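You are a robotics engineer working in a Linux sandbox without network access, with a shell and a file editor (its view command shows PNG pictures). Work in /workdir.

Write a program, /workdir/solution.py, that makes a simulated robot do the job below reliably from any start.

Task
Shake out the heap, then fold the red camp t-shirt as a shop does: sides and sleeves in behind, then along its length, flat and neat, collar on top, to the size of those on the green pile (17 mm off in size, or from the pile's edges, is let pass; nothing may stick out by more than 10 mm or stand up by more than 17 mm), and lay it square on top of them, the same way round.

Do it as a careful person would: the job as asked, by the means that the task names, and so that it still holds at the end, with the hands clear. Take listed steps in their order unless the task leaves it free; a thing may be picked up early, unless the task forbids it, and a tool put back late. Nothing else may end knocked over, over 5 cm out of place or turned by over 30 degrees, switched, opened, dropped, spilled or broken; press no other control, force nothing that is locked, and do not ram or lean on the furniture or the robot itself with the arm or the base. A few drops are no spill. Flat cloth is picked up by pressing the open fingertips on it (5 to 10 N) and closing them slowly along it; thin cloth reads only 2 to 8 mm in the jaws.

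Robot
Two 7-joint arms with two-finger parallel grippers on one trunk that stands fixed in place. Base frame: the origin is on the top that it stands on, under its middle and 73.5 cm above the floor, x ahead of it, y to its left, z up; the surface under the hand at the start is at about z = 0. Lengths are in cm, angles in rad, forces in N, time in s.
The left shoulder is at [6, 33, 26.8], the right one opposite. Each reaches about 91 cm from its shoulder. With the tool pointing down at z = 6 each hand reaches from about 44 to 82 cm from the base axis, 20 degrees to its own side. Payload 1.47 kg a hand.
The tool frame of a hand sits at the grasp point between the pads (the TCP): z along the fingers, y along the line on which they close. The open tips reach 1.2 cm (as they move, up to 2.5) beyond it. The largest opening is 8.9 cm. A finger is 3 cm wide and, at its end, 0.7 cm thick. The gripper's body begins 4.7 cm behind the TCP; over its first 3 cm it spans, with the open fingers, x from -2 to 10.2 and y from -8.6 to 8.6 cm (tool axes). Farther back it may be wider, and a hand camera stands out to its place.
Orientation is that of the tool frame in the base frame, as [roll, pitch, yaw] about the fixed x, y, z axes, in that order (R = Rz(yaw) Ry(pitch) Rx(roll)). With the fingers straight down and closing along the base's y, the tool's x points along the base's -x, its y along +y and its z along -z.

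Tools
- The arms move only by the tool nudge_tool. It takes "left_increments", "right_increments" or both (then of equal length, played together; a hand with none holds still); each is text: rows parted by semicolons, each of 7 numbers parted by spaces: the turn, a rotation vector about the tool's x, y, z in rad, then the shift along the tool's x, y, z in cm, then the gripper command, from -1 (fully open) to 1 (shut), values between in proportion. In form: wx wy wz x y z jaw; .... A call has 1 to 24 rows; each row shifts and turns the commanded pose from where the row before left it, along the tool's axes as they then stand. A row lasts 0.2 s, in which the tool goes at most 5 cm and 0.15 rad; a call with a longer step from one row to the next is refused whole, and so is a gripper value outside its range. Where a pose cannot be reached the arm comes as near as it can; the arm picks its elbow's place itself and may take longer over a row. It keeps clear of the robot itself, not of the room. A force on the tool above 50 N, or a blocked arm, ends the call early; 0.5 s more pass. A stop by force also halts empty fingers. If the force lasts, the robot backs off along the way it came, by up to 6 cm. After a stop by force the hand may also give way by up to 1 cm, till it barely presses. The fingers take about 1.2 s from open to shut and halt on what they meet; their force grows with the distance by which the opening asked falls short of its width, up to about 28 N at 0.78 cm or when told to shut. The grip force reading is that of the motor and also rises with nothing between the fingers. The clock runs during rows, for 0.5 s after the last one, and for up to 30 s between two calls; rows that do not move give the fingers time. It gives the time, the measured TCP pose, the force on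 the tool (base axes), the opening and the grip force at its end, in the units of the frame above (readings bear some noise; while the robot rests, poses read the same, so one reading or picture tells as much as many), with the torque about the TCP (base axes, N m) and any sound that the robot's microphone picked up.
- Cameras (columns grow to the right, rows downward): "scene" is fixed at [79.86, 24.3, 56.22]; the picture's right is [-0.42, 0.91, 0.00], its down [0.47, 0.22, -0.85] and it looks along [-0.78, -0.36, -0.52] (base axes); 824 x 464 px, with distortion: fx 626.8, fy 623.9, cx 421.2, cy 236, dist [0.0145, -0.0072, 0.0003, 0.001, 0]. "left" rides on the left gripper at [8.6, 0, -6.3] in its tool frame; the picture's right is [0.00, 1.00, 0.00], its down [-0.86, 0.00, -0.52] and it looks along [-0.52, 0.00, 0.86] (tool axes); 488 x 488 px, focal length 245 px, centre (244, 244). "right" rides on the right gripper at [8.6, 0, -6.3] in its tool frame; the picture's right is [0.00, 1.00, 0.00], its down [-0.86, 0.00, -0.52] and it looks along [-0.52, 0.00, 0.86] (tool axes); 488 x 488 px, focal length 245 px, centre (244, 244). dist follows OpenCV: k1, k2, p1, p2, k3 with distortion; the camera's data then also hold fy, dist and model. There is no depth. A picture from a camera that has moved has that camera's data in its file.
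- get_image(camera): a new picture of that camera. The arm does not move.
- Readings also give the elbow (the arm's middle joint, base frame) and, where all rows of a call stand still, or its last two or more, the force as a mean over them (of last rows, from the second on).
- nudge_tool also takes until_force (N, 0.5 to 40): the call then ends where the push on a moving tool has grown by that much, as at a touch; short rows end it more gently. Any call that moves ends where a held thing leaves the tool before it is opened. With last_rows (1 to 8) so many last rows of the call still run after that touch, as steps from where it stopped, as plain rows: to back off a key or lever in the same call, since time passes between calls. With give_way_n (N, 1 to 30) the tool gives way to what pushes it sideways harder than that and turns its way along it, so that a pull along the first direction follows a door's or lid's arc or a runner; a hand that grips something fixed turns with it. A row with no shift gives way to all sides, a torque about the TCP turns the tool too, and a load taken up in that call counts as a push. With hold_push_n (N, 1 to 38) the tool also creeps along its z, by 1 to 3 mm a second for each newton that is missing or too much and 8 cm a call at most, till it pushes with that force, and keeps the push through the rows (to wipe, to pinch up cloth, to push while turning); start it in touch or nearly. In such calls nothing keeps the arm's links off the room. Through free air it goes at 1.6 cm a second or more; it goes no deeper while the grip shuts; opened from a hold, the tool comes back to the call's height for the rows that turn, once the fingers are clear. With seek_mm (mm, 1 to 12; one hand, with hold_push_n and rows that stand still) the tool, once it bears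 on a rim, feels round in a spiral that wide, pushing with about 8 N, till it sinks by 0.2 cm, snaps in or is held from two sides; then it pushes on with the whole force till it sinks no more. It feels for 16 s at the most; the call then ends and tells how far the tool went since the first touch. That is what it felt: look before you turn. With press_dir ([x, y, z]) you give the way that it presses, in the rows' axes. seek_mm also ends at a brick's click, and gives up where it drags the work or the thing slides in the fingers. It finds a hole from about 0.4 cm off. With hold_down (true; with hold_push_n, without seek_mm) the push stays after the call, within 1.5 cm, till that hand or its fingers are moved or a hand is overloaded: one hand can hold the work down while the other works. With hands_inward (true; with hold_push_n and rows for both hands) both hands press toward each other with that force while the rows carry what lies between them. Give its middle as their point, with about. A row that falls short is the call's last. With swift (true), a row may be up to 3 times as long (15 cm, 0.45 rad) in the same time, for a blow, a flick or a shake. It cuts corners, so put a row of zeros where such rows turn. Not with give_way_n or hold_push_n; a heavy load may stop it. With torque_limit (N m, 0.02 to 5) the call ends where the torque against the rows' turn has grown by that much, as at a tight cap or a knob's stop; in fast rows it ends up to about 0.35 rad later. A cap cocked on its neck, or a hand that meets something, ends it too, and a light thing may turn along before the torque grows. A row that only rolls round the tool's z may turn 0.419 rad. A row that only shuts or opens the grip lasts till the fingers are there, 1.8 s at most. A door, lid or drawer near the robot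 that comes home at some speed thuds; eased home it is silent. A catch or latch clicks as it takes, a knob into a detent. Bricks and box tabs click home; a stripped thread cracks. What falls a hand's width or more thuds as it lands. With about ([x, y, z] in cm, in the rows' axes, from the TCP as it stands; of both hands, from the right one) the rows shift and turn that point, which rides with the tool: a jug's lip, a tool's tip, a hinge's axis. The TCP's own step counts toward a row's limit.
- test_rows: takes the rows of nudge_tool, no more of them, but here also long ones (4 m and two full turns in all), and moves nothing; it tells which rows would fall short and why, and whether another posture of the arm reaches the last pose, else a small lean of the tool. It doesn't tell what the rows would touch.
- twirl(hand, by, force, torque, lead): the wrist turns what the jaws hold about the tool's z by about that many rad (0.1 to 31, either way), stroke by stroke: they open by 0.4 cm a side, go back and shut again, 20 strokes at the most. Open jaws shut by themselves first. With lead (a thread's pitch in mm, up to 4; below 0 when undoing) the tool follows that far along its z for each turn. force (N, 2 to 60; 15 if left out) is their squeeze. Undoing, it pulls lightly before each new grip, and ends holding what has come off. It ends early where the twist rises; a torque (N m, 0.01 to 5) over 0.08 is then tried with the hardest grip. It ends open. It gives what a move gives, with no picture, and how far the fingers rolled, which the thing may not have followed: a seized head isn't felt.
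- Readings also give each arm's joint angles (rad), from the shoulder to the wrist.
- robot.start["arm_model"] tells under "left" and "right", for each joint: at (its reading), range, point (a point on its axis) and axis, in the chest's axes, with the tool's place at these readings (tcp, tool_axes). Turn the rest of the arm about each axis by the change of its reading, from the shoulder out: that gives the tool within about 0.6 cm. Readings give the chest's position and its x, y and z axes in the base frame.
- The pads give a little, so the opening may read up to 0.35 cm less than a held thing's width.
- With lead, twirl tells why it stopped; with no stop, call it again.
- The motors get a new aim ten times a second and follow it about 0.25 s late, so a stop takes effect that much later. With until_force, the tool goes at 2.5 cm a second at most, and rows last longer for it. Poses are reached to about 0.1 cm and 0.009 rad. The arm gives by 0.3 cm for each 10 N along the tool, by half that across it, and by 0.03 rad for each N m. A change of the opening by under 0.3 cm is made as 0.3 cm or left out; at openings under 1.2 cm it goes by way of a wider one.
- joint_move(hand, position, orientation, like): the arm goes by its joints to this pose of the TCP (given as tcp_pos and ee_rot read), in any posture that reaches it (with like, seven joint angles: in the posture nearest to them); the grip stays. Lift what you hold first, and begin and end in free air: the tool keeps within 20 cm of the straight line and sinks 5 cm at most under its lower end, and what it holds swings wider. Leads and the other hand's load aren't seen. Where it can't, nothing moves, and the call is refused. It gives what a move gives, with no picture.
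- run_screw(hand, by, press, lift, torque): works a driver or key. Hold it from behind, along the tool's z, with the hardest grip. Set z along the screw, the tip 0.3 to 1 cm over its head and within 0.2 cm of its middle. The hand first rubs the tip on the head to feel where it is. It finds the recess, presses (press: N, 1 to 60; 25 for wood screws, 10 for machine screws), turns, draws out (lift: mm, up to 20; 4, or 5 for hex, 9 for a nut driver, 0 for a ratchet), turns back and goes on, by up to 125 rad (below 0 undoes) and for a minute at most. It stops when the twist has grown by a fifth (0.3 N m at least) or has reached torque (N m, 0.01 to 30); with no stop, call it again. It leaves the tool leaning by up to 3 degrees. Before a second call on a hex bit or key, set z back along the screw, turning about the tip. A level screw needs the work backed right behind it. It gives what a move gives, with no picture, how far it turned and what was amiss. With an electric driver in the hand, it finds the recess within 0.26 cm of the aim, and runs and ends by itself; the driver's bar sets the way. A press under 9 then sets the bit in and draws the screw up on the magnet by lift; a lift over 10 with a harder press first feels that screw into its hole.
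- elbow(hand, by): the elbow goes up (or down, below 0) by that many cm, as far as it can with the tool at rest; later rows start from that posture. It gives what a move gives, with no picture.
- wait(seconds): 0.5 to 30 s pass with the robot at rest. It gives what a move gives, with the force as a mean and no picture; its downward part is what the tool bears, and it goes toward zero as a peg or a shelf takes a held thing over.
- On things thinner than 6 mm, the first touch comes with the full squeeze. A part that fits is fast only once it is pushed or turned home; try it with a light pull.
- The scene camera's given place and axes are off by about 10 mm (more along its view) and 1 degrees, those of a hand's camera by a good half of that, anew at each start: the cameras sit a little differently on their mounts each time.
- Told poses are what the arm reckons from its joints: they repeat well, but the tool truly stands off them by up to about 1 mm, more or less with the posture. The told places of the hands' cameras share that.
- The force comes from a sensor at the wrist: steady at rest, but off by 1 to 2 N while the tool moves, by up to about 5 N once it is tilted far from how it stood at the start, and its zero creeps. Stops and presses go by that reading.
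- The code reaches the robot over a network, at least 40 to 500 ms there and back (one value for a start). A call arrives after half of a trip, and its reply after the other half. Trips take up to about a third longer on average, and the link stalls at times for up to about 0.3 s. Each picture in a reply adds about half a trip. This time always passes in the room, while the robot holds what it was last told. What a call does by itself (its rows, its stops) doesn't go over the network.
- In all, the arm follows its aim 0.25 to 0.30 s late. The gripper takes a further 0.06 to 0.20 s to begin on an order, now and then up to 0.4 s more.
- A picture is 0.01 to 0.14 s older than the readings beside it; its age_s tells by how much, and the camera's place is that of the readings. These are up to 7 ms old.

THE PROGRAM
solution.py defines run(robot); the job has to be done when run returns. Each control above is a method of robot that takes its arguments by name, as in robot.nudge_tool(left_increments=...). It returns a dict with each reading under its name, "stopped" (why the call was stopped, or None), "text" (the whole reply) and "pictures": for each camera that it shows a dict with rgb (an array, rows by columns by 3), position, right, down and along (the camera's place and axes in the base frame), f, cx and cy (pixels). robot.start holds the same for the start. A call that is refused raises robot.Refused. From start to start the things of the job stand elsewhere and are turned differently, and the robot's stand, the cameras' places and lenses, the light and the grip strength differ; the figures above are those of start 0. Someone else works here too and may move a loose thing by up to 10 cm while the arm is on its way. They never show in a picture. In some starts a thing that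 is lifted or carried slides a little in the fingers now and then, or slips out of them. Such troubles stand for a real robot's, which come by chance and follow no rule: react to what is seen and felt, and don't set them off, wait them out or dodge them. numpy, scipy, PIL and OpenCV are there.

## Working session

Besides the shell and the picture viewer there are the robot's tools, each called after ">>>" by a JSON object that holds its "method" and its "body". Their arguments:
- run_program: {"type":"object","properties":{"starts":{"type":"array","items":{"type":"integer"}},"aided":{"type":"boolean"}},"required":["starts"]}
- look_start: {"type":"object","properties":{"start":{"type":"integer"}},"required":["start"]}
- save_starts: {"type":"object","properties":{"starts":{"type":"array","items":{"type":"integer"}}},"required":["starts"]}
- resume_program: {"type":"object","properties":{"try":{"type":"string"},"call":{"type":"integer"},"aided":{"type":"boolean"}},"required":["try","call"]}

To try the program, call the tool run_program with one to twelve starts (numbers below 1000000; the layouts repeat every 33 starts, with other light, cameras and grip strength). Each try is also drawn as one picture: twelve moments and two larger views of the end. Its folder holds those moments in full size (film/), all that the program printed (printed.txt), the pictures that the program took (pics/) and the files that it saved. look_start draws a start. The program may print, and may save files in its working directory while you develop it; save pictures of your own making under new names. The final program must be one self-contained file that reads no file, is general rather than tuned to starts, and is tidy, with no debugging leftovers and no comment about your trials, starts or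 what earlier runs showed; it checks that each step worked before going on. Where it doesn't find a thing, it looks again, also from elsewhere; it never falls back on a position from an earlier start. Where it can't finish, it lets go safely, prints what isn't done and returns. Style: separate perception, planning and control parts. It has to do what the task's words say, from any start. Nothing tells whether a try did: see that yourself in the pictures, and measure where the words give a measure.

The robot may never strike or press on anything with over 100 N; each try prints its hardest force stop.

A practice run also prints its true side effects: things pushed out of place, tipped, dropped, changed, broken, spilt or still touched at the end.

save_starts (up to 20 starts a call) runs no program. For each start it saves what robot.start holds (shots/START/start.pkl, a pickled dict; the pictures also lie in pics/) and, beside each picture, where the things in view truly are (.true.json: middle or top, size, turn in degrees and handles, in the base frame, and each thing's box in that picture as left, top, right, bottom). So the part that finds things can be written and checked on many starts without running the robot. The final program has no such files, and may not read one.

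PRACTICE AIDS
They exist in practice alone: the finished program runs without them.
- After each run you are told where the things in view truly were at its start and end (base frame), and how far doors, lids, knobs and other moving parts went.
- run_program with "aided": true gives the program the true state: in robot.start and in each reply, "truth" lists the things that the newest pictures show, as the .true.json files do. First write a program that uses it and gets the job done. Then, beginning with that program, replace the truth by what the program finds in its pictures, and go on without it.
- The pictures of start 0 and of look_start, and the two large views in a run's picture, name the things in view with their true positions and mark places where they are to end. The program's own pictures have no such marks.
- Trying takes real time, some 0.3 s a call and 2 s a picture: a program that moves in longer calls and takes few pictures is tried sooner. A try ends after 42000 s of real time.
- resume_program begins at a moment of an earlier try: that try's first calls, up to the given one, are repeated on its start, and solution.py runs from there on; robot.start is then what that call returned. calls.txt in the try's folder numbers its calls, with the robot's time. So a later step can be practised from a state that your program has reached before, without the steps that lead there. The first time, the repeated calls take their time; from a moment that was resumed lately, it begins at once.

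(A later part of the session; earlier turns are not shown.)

View /workdir/dev/m.png

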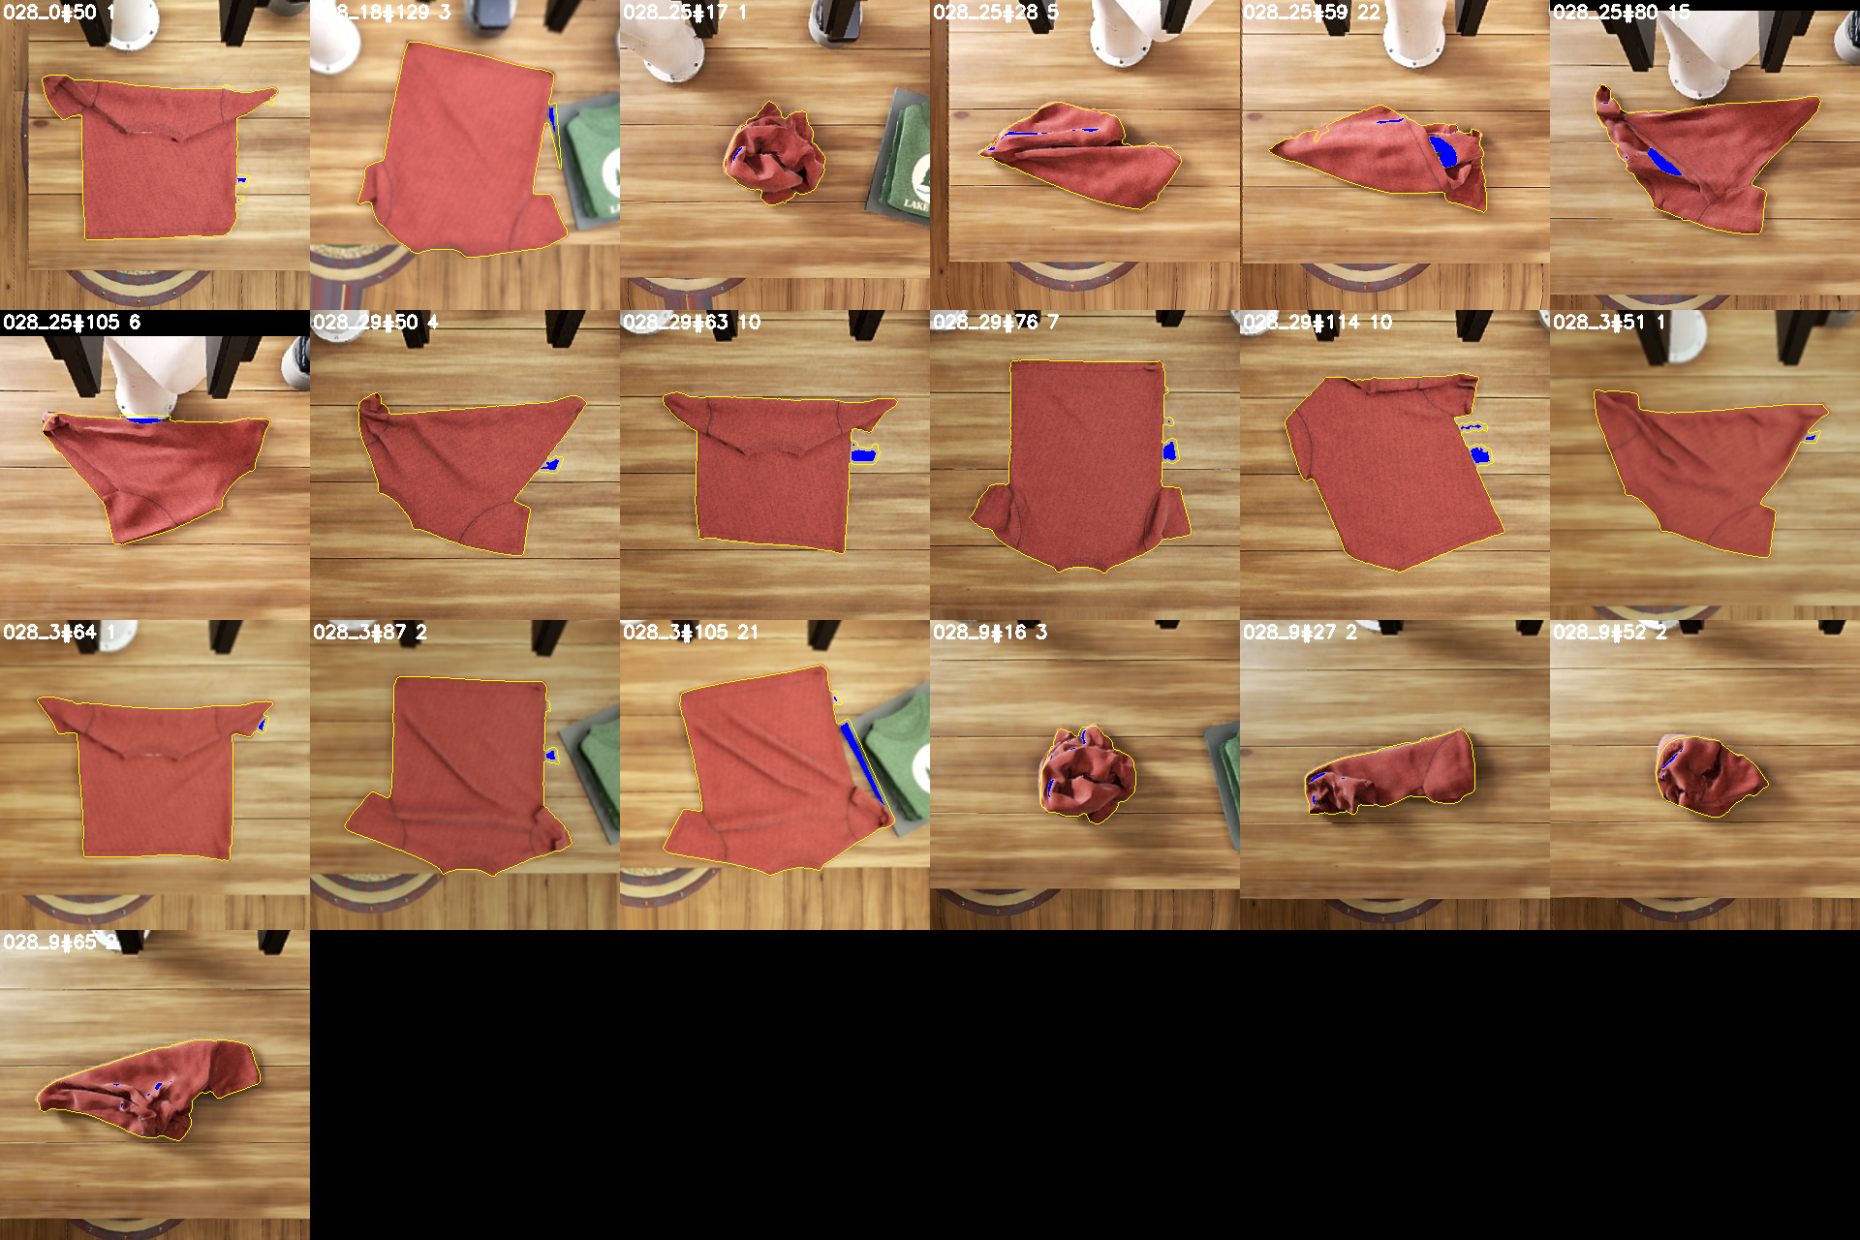

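```bash
cd /workdir && wc -l src/* dev/*.py && cat src/a_head* src/b_maps*
```

```text
    70 src/a_head.py
   218 src/b_maps.py
   158 src/c_things.py
    99 src/d0_pose.py
    71 src/d1_sites.py
   279 src/d2_moves.py
   162 src/e_control.py
   282 src/f_job.py
    60 dev/base.py
     1 dev/cap.py
    13 dev/db.py
    15 dev/e1.py
    36 dev/e2.py
    22 dev/e3.py
    23 dev/e4.py
    78 dev/e5.py
    68 dev/f1.py
    20 dev/f2.py
    24 dev/feas.py
    41 dev/fit.py
    43 dev/fl.py
    33 dev/g1.py
    67 dev/gl.py
    26 dev/h0.py
    40 dev/h1.py
    25 dev/lay.py
   106 dev/lib.py
    25 dev/mkl.py
    53 dev/mock.py
    14 dev/mont.py
    36 dev/perc.py
    17 dev/r1.py
     5 dev/s1.py
     3 dev/s2.py
    19 dev/sh.py
    22 dev/show.py
    12 dev/sites.py
    32 dev/spy.py
    24 dev/sv.py
    13 dev/t1.py
    15 dev/t2.py
    11 dev/tab.py
    13 dev/tf.py
    18 dev/tp.py
    16 dev/tq.py
    26 dev/vis.py
    21 dev/wrap.py
  2475 total
"""Shake out the red t-shirt, fold it as a shop does and lay it on the green pile.

Lengths are in cm and angles in rad, in the robot's base frame. The file has four parts:
perception (pictures to maps and poses), planning (where to grip and which way to go),
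control (hand motions) and the job, which ties them together and checks every step.
"""
import math
from dataclasses import dataclass, replace
from typing import Callable

import cv2
import numpy as np
from scipy import ndimage
from scipy.optimize import least_squares
from scipy.spatial.transform import Rotation

LEFT, RIGHT = HANDS = ("left", "right")
SIDE = {LEFT: 1, RIGHT: -1}
SHOULDER = {LEFT: np.array([6.0, 33.0]), RIGHT: np.array([6.0, -33.0])}
rad = math.radians


class Setback(Exception):
    """A step did not go as planned."""


class Lost(Exception):
    """Something that the job needs cannot be found."""


class Miss(Setback):
    """The fingers shut on nothing."""


def unit(v):
    return np.asarray(v, float) / (np.linalg.norm(v) + 1e-9)


def perp(v):
    return np.array([-v[1], v[0]])


def heading(v):
    return math.atan2(v[1], v[0])


def direction(angle):
    return np.array([math.cos(angle), math.sin(angle)])


def near_angle(angle, reference, period):
    return angle + period * round((reference - angle) / period)


def dense(polygon, step=1.0):
    """Evenly spaced points round a polygon."""
    ends = zip(polygon, np.roll(polygon, -1, axis=0))
    return np.vstack([np.linspace(a, b, math.ceil(np.linalg.norm(b - a) / step), endpoint=False) for a, b in ends])


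def mirrored(half):
    """The closed, symmetric polygon of which one half is given."""
    half = np.array(half, float)
    return np.vstack([half, half[::-1] * [-1, 1]])


def other(hand):
    return LEFT if hand == RIGHT else RIGHT


# ---------------------------------------------------------------- perception: maps

CELL = 0.2
ORIGIN = np.array([-6.0, -76.0])
MAP_SHAPE = (450, 760)
GRID = ORIGIN + CELL * np.moveaxis(np.indices(MAP_SHAPE), 0, -1)
CLEAR_ROWS = 282  # below this row a hand camera sees its own fingers
RED, GREEN, PALE = 0.5, -0.18, 0.33  # limits of View.tint and View.pallor


def to_cell(xy):
    """Column and row of a place on the map."""
    return ((np.asarray(xy) - ORIGIN) / CELL)[..., ::-1]


def to_place(cell):
    return np.asarray(cell, float)[..., ::-1] * CELL + ORIGIN


def sample(image, xy, outside=0.0):
    cell = to_cell(xy)
    return ndimage.map_coordinates(image, [cell[..., 1], cell[..., 0]], output=float, order=1, cval=outside)


def blur(image, cm):
    return cv2.GaussianBlur(image.astype(np.float32), (0, 0), cm / CELL)


def disc(cm):
    size = 2 * round(cm / CELL) + 1
    return cv2.getStructuringElement(cv2.MORPH_ELLIPSE, (size, size))


def grow(mask, cm):
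    return cv2.dilate(mask.astype(np.uint8), disc(cm)) > 0


def shrink(mask, cm):
    return cv2.erode(mask.astype(np.uint8), disc(cm)) > 0


def largest_patch(mask):
    count, labels, stats, _ = cv2.connectedComponentsWithStats(mask.astype(np.uint8))
    return labels == 1 + np.argmax(stats[1:, cv2.CC_STAT_AREA]) if count > 1 else mask


def hull(mask):
    filled = np.zeros(mask.shape, np.uint8)
    if mask.any():
        cv2.fillConvexPoly(filled, cv2.convexHull(cv2.findNonZero(mask.astype(np.uint8))), 1)
    return filled > 0


def area(mask):
    return float(np.count_nonzero(mask)) * CELL ** 2


def clearance(mask):
    """Distance to the mask's outline: positive inside, negative outside."""
    inside = cv2.distanceTransform(mask.astype(np.uint8), cv2.DIST_L2, 5)
    outside = cv2.distanceTransform((~mask).astype(np.uint8), cv2.DIST_L2, 5)
    return np.clip(CELL * np.where(mask, inside - 0.5, 0.5 - outside), -100, 100)


def distance_map(xy):
    return np.linalg.norm(GRID - xy, axis=-1)


def outline(mask):
    contours, _ = cv2.findContours(mask.astype(np.uint8), cv2.RETR_EXTERNAL, cv2.CHAIN_APPROX_NONE)
    return to_place(max(contours, key=len)[:, 0])


class View:
    """A hand camera's picture; mount is the camera's turn and shift from its told place."""

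    def __init__(self, hand, picture, mount):
        self.hand, self.picture, self.rgb = hand, picture, np.asarray(picture["rgb"])
        told = np.array([picture["right"], picture["down"], picture["along"]], float).T
        self.axes = told @ Rotation.from_rotvec(mount[:3]).as_matrix()
        self.eye = np.array(picture["position"], float) + told @ mount[3:]
        self.centre = np.array([picture["cx"], picture["cy"]]) - 0.5
        self.focal = picture["f"]

    def pixel(self, xy, z):
        local = (xy - self.eye[:2]) @ self.axes[:2] + (z - self.eye[2]) * self.axes[2]
        return self.centre + self.focal * local[..., :2] / np.maximum(local[..., 2:], 1e-3)

    def place(self, pixel, z):
        ray = (pixel - self.centre) / self.focal @ self.axes[:, :2].T + self.axes[:, 2]
        return self.eye[:2] + ray[..., :2] * (z - self.eye[2]) / ray[..., 2:]

    def from_above(self, image, z):
        """The image as a map of the plane at height z, and where that plane is in sight."""
        pixel = self.pixel(GRID, z).astype(np.float32)
        seen = (pixel > 1).all(-1) & (pixel < [image.shape[1] - 2, CLEAR_ROWS]).all(-1)
        pixel = np.clip(pixel, -5, 5000)
        return cv2.remap(image, pixel, None, cv2.INTER_LINEAR, borderMode=cv2.BORDER_REPLICATE), seen

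    def log_colour(self):
        return np.log(cv2.GaussianBlur(self.rgb.astype(np.float32), (0, 0), 0.6) + 6)

    def tint(self):
        """Positive on red and negative on green; wood, greys and shadows lie near zero."""
        colour = self.log_colour()
        tint = colour[..., 0] + colour[..., 2] - 2 * colour[..., 1]
        return tint - np.median(tint[:CLEAR_ROWS])

    def pallor(self):
        """Positive on white print, near or below zero on wood and on red cloth."""
        colour = self.log_colour()
        pallor = colour[..., 2] - colour[..., 0]
        return pallor - np.median(pallor[:CLEAR_ROWS])

    def grain(self):
        """The fine texture of the table's plane with even contrast, and where it is seen."""
        grey, seen = self.from_above(self.log_colour()[..., :2].mean(-1), 0.0)
        tint, _ = self.from_above(self.tint(), 0.0)
        fine = blur(grey, 0.2) - blur(grey, 1.0)
        cloth = grow(shrink((tint > RED) | (tint < GREEN), 1.0), 2.0)
        return fine / np.sqrt(blur(fine ** 2, 2.0) + 2e-5), seen & ~cloth


def grain_matches(first, second, reach):
    """Places at which two grain maps show the same wood: both places and a weight matrix."""
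    (a, seen_a), (b, seen_b) = first, second
    half, search = 20, round(reach / CELL)
    room = half + search
    usable = ndimage.minimum_filter(seen_a & seen_b, 2 * half + 1)
    usable[:room] = usable[-room:] = usable[:, :room] = usable[:, -room:] = False
    for row, col in np.argwhere(usable[::half, ::half]) * half:
        score = cv2.matchTemplate(b[row - room:row + room + 1, col - room:col + room + 1],
                                  a[row - half:row + half + 1, col - half:col + half + 1], cv2.TM_CCOEFF_NORMED)
        i, j = np.unravel_index(np.argmax(score), score.shape)
        if score[i, j] < 0.7 or not (0 < i < 2 * search and 0 < j < 2 * search):
            continue
        s = score[i - 1:i + 2, j - 1:j + 2]
        mixed = (s[0, 2] + s[2, 0] - s[0, 0] - s[2, 2]) / 4
        sharpness = np.array([[2 * s[1, 1] - s[0, 1] - s[2, 1], mixed], [mixed, 2 * s[1, 1] - s[1, 0] - s[1, 2]]])
        values, vectors = np.linalg.eigh(sharpness)
        if values[0] > 1e-3:
            peak = np.linalg.solve(sharpness, [(s[2, 1] - s[0, 1]) / 2, (s[1, 2] - s[1, 0]) / 2])
            place = GRID[row, col]
            yield place, place + CELL * (np.array([i, j]) - search + np.clip(peak, -1, 1)), \
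                vectors * np.sqrt(np.minimum(values / 0.1, 1)) @ vectors.T


def calibrate(pictures):
    """The mounts of both hand cameras that make the table's grain agree in all (hand, picture)."""
    spread = np.tile([0.012] * 3 + [0.6] * 3, 2)
    guess = np.zeros(12)

    def mounts_of(x):
        return dict(zip(HANDS, (x * spread).reshape(2, 6)))

    def views_of(x):
        return [View(hand, picture, mounts_of(x)[hand]) for hand, picture in pictures]

    for reach in (3.0, 1.0):
        views = views_of(guess)
        grains = [view.grain() for view in views]
        links = []
        for i in range(len(views)):
            for j in range(i):
                found = list(grain_matches(grains[i], grains[j], reach))
                if found:
                    a, b, weight = (np.array(column) for column in zip(*found))
                    links.append((i, j, views[i].pixel(a, 0.0), views[j].pixel(b, 0.0), weight))

        def misfit(x):
            now = views_of(x)
            gaps = [np.einsum("nij,nj->ni", weight, now[i].place(a, 0.0) - now[j].place(b, 0.0)).ravel()
                    for i, j, a, b, weight in links]
            return np.concatenate(gaps + [0.1 * x])

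        for tolerance in (0.1 * reach, 0.04):
            guess = least_squares(misfit, guess, loss="cauchy", f_scale=tolerance).x
    return mounts_of(guess)


def find_table(views):
    """Mask of the table top: the rectangle within which views from different places agree."""
    grains = [view.grain() for view in views]
    total, count = np.zeros(MAP_SHAPE), np.zeros(MAP_SHAPE)
    for i, (a, seen_a) in enumerate(grains):
        for b, seen_b in grains[:i]:
            both = seen_a & seen_b
            total += both * blur(a * b, 1.0) / np.sqrt(blur(a * a, 1.0) * blur(b * b, 1.0) + 1e-3)
            count += both
    agreement = total / np.maximum(count, 1)
    vote = np.where(count > 0, np.clip(agreement - 0.42, -0.3, 0.3), -0.01)
    for view in views:
        tint, seen = view.from_above(view.tint(), 3.0)
        for cloth in (tint > RED, tint < GREEN):
            vote[grow(largest_patch(shrink(cloth & seen, 1.0)), 4.0) & (vote < 0)] = 0.0
    mean = sum(grain * seen for grain, seen in grains) / np.maximum(sum(seen for _, seen in grains), 1)
    slope_x, slope_y = np.gradient(mean)
    turn = np.angle((((slope_x + 1j * slope_y) ** 2)[agreement > 0.6]).sum()) / 2
    axes = np.array([direction(turn), perp(direction(turn))])
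    steps = np.arange(-100, 100, 0.5)
    votes = sample(vote, np.stack(np.meshgrid(steps, steps, indexing="ij"), -1) @ axes)
    spans = [slice(0, len(steps)), slice(0, len(steps))]
    spans[1] = best_span(np.maximum(votes, -0.02).sum(0))
    for _ in range(3):
        spans[0] = best_span(votes[:, spans[1]].sum(1))
        spans[1] = best_span(votes[spans[0]].sum(0))
    along = GRID @ axes.T
    low, high = np.array([[steps[s.start], steps[s.stop - 1]] for s in spans]).T
    return ((along > low + 0.7) & (along < high - 0.7)).all(-1)


def best_span(values):
    """The slice of values with the greatest sum."""
    sums = np.concatenate([[0], np.cumsum(values)])
    stop = int(np.argmax(sums - np.minimum.accumulate(sums)))
    return slice(int(np.argmin(sums[:stop + 1])), max(stop, 1))
```

```bash
cd /workdir && cat src/c_things*
```

```text
# ---------------------------------------------------------------- perception: pile and shirt

PILE_TOP = 5.1

# The outline of the flat shirt: across from its middle, and along from the hem.
HALF_WIDTH, LENGTH = 15.6, 42.0
SLEEVE_TIP = np.array([24.8, 32.0])
OUTLINE = dense(mirrored([[HALF_WIDTH, 0.0], [HALF_WIDTH, 26.0], [19.2, 24.4], SLEEVE_TIP, [13.4, 38.1],
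                          [5.3, 41.1], [4.5, LENGTH], [1.8, 41.1]]))


@dataclass
class Frame:
    """A place on the map with a direction; across counts to the left of ahead."""
    centre: np.ndarray
    ahead: np.ndarray

    def outward(self, hand):
        return SIDE[hand] * perp(self.ahead)

    def at(self, across, along):
        return self.centre + across * perp(self.ahead) + along * self.ahead

    def local(self, xy):
        return (xy - self.centre) @ np.array([perp(self.ahead), self.ahead]).T


@dataclass
class Box(Frame):
    width: float
    length: float

    def mask(self, margin=0.0):
        return (np.abs(self.local(GRID)) < np.array([self.width, self.length]) / 2 + margin).all(-1)


@dataclass
class Cloth:
    """A shirt on the map: all of it, its white print, and whether the picture holds all of it."""
    mask: np.ndarray
    printed: np.ndarray
    whole: bool

    def middle(self):
        return GRID[self.mask].mean(0)

    def shows_front(self):
        return area(self.printed) > 6.0

    def edge(self, point, outward, band=1.2):
        """The outermost place of the cloth on the line through a point."""
        offsets = GRID[self.mask] - point
        offsets = offsets[np.abs(offsets @ perp(outward)) < band]
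        if not len(offsets):
            raise Setback("the shirt is not where it should be")
        return point + outward * (np.percentile(offsets @ outward, 99) + 0.2)

    def corner(self, merit):
        """The outline's point that is best in merit and sharpness, and the way into the cloth."""
        points, kernel = outline(self.mask), disc(3.5).astype(np.float32)
        bluntness = sample(cv2.filter2D(self.mask.astype(np.float32), -1, kernel / kernel.sum()), points)
        tip = points[np.argmax(merit(points) - 20 * bluntness)]
        return tip, unit(GRID[self.mask & (distance_map(tip) < 4)].mean(0) - tip)

    def box(self, ahead, play):
        """The tightest box round the cloth that points within play of the given way."""
        points = GRID[self.mask][::3]

        def box_for(turn, trim):
            axes = np.array([perp(direction(turn)), direction(turn)])
            low, high = np.percentile(points @ axes.T, [trim, 100 - trim], axis=0)
            return Box((low + high) / 2 @ axes, axes[1], *(high - low) * 100 / (100 - 2 * trim))

        turns = heading(ahead) + np.arange(-play, play + 1e-6, rad(0.5))
        sizes = [box.width * box.length for box in (box_for(turn, 2.0) for turn in turns)]
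        return box_for(turns[np.argmin(ndimage.gaussian_filter1d(sizes, 3))], 0.4)

    def folded_box(self):
        """The box of a folded shirt; ahead runs from the collar to the fold, where the print lies."""
        return self.box(GRID[self.printed].mean(0) - self.middle(), rad(30))


def find_cloth(view, z, colour, within):
    """The largest patch of red or green cloth, taken to lie at height z; None where there is none."""
    tint, seen = view.from_above(view.tint(), z)
    pallor, _ = view.from_above(view.pallor(), z)
    dyed = (tint > RED if colour == "red" else tint < GREEN) & seen & within
    dyed &= largest_patch(grow(shrink(dyed, 0.4), 1.0))
    pale = (pallor > PALE) & seen & ~dyed
    mask = ndimage.binary_fill_holes(dyed | (grow(pale, 0.4) & hull(dyed)))
    mask = largest_patch(shrink(grow(mask, 0.4), 0.4))
    if area(mask) < 60:
        return None
    return Cloth(mask, pale & shrink(mask, 0.6), not (grow(mask, 0.6) & ~seen).any())


def find_hem(cloth, outward):
    """The hem's middle and the way into the body, where the cloth ends in a hem on the given side."""
    a, b = (cloth.corner(lambda points: points @ (outward + side * perp(outward)))[0] for side in (1, -1))
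    inward, width = perp(unit(b - a)), np.linalg.norm(b - a)
    hem = Frame((a + b) / 2, -np.sign(inward @ outward) * inward)
    body = Box(hem.at(0, 6), hem.ahead, width, 12.0)
    missing = area(body.mask() & ~cloth.mask)
    spare = area(cloth.mask & ~body.mask(2.0) & (hem.local(GRID)[..., 1] < 10))
    return hem if 25 < width < 35 and missing < 50 and spare < 45 else None


@dataclass
class Spread:
    """The spread shirt: the middle of its hem, and the steps for 1 cm across and along it."""
    hem: np.ndarray
    axes: np.ndarray

    def at(self, across, along):
        return self.hem + np.array([across, along]) @ self.axes

    def frame(self):
        return Frame(self.hem, unit(self.axes[1]))


def fit_spread(cloth, hem, table, sides=HANDS):
    """Lays the flat shirt's outline on the cloth; also gives the share of the body's outline that fits."""
    depth = clearance(cloth.mask)

    def spread_of(x):
        along = direction(x[2])
        return Spread(x[:2], np.array([(1 + x[3]) * perp(along) + x[5] * along, (1 + x[4]) * along]))

    def misfit(x):
        spread = spread_of(x)
        return np.concatenate([sample(depth, spread.hem + points @ spread.axes, -20.0), 12 * x[3:]])

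    guess = np.array([*hem.centre, heading(hem.ahead), 0, 0, 0])
    unfolded = np.any([SIDE[side] * OUTLINE[:, 0] > -7 for side in sides], axis=0)
    points = OUTLINE[unfolded & (sample(table, hem.centre + OUTLINE @ spread_of(guess).axes) > 0.5)]
    for tolerance in (2.0, 0.7, 0.3):
        guess = least_squares(misfit, guess, loss="cauchy", f_scale=tolerance, x_scale=[1, 1] + [0.05] * 4).x
    body = (points[:, 1] < 22) | (np.abs(points[:, 0]) < 9)
    return spread_of(guess), float(np.mean(np.abs(misfit(guess)[:-3][body]) < 1.0))


def sleeve_tip(cloth, spread, side):
    frame = spread.frame()
    way = frame.outward(side) + 0.3 * frame.ahead
    return cloth.corner(lambda points: 1.5 * points @ way - 50 * (frame.local(points)[:, 1] < 22))[0]


def sleeve_is_out(cloth, spread, side):
    across, along = np.linalg.solve(spread.axes.T, sleeve_tip(cloth, spread, side) - spread.hem)
    return SIDE[side] * across > SLEEVE_TIP[0] - 1.6 and abs(along - SLEEVE_TIP[1]) < 2.2


def side_error(cloth, frame, side, half_width):
    """How far a folded side's edge strays from its line."""
    line = [frame.at(SIDE[side] * half_width, along) for along in np.arange(2.0, 35.0, 2.0)]
    return max(abs((cloth.edge(point, frame.outward(side)) - point) @ frame.outward(side)) for point in line)
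```

```bash
cd /workdir && cat src/d0_pose* src/d1_sites*
```

```text
# ---------------------------------------------------------------- planning: hand poses

FINGER = 2.5  # the nearly shut fingertips reach this far beyond the TCP
NO_LEAN = np.zeros(2)


def leaning(lean):
    return Rotation.from_rotvec([lean[1], -lean[0], 0]).as_matrix()


@dataclass
class Pose:
    """A hand's fingertips, its turn about the vertical, the way its fingers lean, and its opening.

    The camera stands out opposite to the yaw's direction, and the fingers close across it.
    """
    tip: np.ndarray
    yaw: float
    lean: np.ndarray
    gap: float

    @property
    def xy(self):
        return self.tip[:2]

    def axes(self):
        return leaning(self.lean) @ Rotation.from_rotvec([0, 0, self.yaw]).as_matrix() @ np.diag([-1.0, 1.0, -1.0])

    def tcp(self):
        return self.tip - FINGER * self.axes()[:, 2]

    def blend(self, to, share):
        return Pose(*(a + (b - a) * share for a, b in zip(vars(self).values(), vars(to).values())))

    def rows_to(self, to, step, turn):
        swing = abs(to.yaw - self.yaw) + np.linalg.norm(to.lean - self.lean)
        way = np.linalg.norm(to.tip - self.tip) + FINGER * np.linalg.norm(to.lean - self.lean)
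        return math.ceil(max(way / step, swing / turn) - 1e-6)

    def shifted(self, xy=(0.0, 0.0), z=0.0, **changes):
        return replace(self, tip=self.tip + [*xy, z], **changes)


def easy_yaw(hand, xy):
    """The yaw in the middle of the wrist's range; the camera then faces away from the shoulder."""
    return heading(np.asarray(xy[:2]) - SHOULDER[hand]) + SIDE[hand] * math.pi


def camera_yaw(hand, xy, camera):
    """The yaw with which the camera stands out the given way."""
    return near_angle(heading(-camera), easy_yaw(hand, xy), 2 * math.pi)


def reach_lean(hand, tip, wanted):
    """The lean nearest to the wanted one that keeps the wrist within the arm's reach."""
    away = np.asarray(tip[:2]) - SHOULDER[hand]
    out, radius = unit(away), np.linalg.norm(away)
    for extra in sorted(range(-70, 76), key=abs):
        lean = wanted + out * rad(extra)
        tilt, bend = np.linalg.norm(lean), lean @ out
        wrist = radius * out - unit(lean) * 27.2 * math.sin(tilt) - out * 7.6 * math.cos(bend)
        height = tip[2] + 27.2 * math.cos(tilt) - 7.6 * math.sin(bend) - 26.8
        if wrist @ out > 6.0 and 12.5 < math.hypot(np.linalg.norm(wrist), height) < 62.5:
            return lean
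    return out * rad(60 if radius > 40 else -30)


def pose_at(hand, xy, z, yaw, gap=0.0, lean=NO_LEAN):
    tip = np.array([xy[0], xy[1], z], float)
    return Pose(tip, yaw, reach_lean(hand, tip, lean), gap)


def moved(hand, pose, xy=(0.0, 0.0), z=0.0, gap=None):
    """A shifted pose that stays within reach."""
    return pose_at(hand, pose.xy + xy, pose.tip[2] + z, pose.yaw, pose.gap if gap is None else gap, pose.lean)


def view_pose(eye, yaw):
    """The pose in which a hand's camera is at eye and looks down with the fingers out of the way."""
    pose = Pose(np.zeros(3), yaw, -direction(yaw) * rad(13.5), 4.0)
    return replace(pose, tip=np.asarray(eye, float) - pose.axes() @ [8.6, 0.0, -6.3 - FINGER])


def parked(hand, yaw):
    xy = np.array([27.0, SIDE[hand] * 47.0])
    return pose_at(hand, xy, 28, float(np.clip(yaw, easy_yaw(hand, xy) - 1.6, easy_yaw(hand, xy) + 1.6)), 4.0)


def risen(hand, pose):
    """A pose above the given one that is clear of the cloth, the pile and the arm's own base."""
    away = pose.xy - SHOULDER[hand]
    return pose_at(hand, pose.xy + unit(away) * max(0.0, 21 - np.linalg.norm(away)), 15, pose.yaw, pose.gap)


LOOKOUTS = [(36, -28), (36, 28), (56, 0), (24, 0), (36, -52), (36, 52)]
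SURVEY = [{hand: view_pose((x, SIDE[hand] * y, z), SIDE[hand] * rad(yaw)) for hand in HANDS}
          for x, y, z, yaw in [(30, 30, 56, 100), (42, 20, 58, 180), (29, 34, 60, 180), (41, 22, 46, 260)]]


# ---------------------------------------------------------------- planning: where to work


class Room:
    """The free part of the table, as maps of the distance to its edges and to what stands on it."""

    def __init__(self, table, pile):
        self.table, self.pile = table, pile
        self.to_edge = clearance(table)
        self.to_pile = -clearance(replace(pile, width=21.0, length=26.0).mask())
        self.to_shoulder = {hand: distance_map(SHOULDER[hand]) for hand in HANDS}
        self.to_robot = np.minimum(np.minimum(*self.to_shoulder.values()) - 6.0, distance_map([0, 0]) - 4.5)

    def can_pinch(self, points, hand):
        radius = sample(self.to_shoulder[hand], points)
        return ((sample(self.to_edge, points) > 0) & (sample(self.to_pile, points) > 1.5)
                & (sample(self.to_robot, points) > 7) & (radius < 80))

    def first_grip(self, cloth, site):
        """The leftmost tip that the right hand can pinch, else the cloth's middle; and the height under it."""
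        corner = cloth.corner(lambda points: 0.5 * site.local(points)[:, 0] - 100 * ~self.can_pinch(points, RIGHT))
        if self.can_pinch(corner[0][None], RIGHT)[0]:
            return corner, 0.0
        middle = GRID.reshape(-1, 2)[np.argmax(np.minimum(clearance(cloth.mask), self.to_edge))]
        return (middle, np.zeros(2)), PILE_TOP * float(sample(self.to_pile, middle[None])[0] < 3)

    def reach_needs(self, hand, points, weight=1.0):
        radius = self.to_shoulder[hand]
        return [(radius, 15.5, 2 * weight, points), (radius, 20.0, 0.1 * weight, points),
                (-radius, -80.0, weight, points), (-radius, -70.0, 0.03 * weight, points)]

    def airing_site(self):
        """Where the shirt is trailed and draped while it is opened out; its centre lies between the hands."""
        drape = np.vstack([dense(mirrored([[26, -1], [18, 31]]), 4.0), [[0, 15]]])
        needs = [(self.to_edge, 2.0, 0.5, [[25, 0], [-25, 0], [17, 33], [-17, 33]]), (self.to_edge, 2.0, 0.2, [[24, 15], [-26, 15]]),
                 (self.to_edge, 7.0, 0.02, drape), (self.to_pile, 1.0, 0.5, drape), (self.to_pile, 6.0, 0.02, drape),
                 (self.to_pile, 3.0, 0.3, [[24, 15], [17, 32]]), (self.to_robot, 2.0, 1.0, drape)]
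        for hand in HANDS:
            needs += self.reach_needs(hand, [[SIDE[hand] * 22, -2], [SIDE[hand] * 14, 32]])
        return best_site(needs + self.reach_needs(RIGHT, [[24, 0], [24, 15]], 0.5))

    def folding_site(self):
        """Where the shirt is laid flat and folded; its centre is where the hands hold the hem."""
        shirt = OUTLINE[::3] - [0, 2]
        body, top = np.vstack([shirt[shirt[:, 1] < 31], [[0, 14], [0, 26]]]), shirt[shirt[:, 1] >= 31]
        tips = [[26, 29], [-26, 29]]
        needs = [(self.to_edge, 1.0, 3.0, tips), (self.to_edge, 4.0, 0.1, tips), (self.to_edge, 2.0, 0.04, top),
                 (self.to_pile, 0.0, 2.0, np.vstack([body, tips])), (self.to_pile, 4.0, 0.1, np.vstack([body, tips])),
                 (self.to_pile, 1.0, 0.2, top), (self.to_robot, 3.0, 2.0, body), (self.to_robot, 14.0, 0.02, body)]
        for hand in HANDS:
            grips = np.array([[14, -1], [5, 0], [-5, 1], [-15, 1], [23, 29], [-6, 29], [7, 38]]) * [SIDE[hand], 1]
            needs += self.reach_needs(hand, grips)
        return best_site(needs)


def best_site(needs):
    """The frame that best meets the needs: (map, least value, weight, points in the frame)."""
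    centres = np.stack(np.meshgrid(np.arange(8.0, 36), np.arange(-40.0, 25), indexing="ij"), -1).reshape(-1, 2)
    best = (math.inf, None)
    for turn in rad(4) * np.arange(-10, 11):
        axes = np.array([perp(direction(turn)), direction(turn)])
        cost = 15 * turn ** 2 + 0.003 * np.abs(centres - [21, -4]).sum(1)
        for field, least, weight, points in needs:
            cell = to_cell(centres[:, None] + np.asarray(points) @ axes).round().astype(int)
            value = field[cell[..., 1].clip(0, MAP_SHAPE[0] - 1), cell[..., 0].clip(0, MAP_SHAPE[1] - 1)]
            cost += weight * np.maximum(least - value, 0).max(1) ** 2
        if cost.min() < best[0]:
            best = (cost.min(), Frame(centres[np.argmin(cost)], axes[1]))
    return best[1]
```

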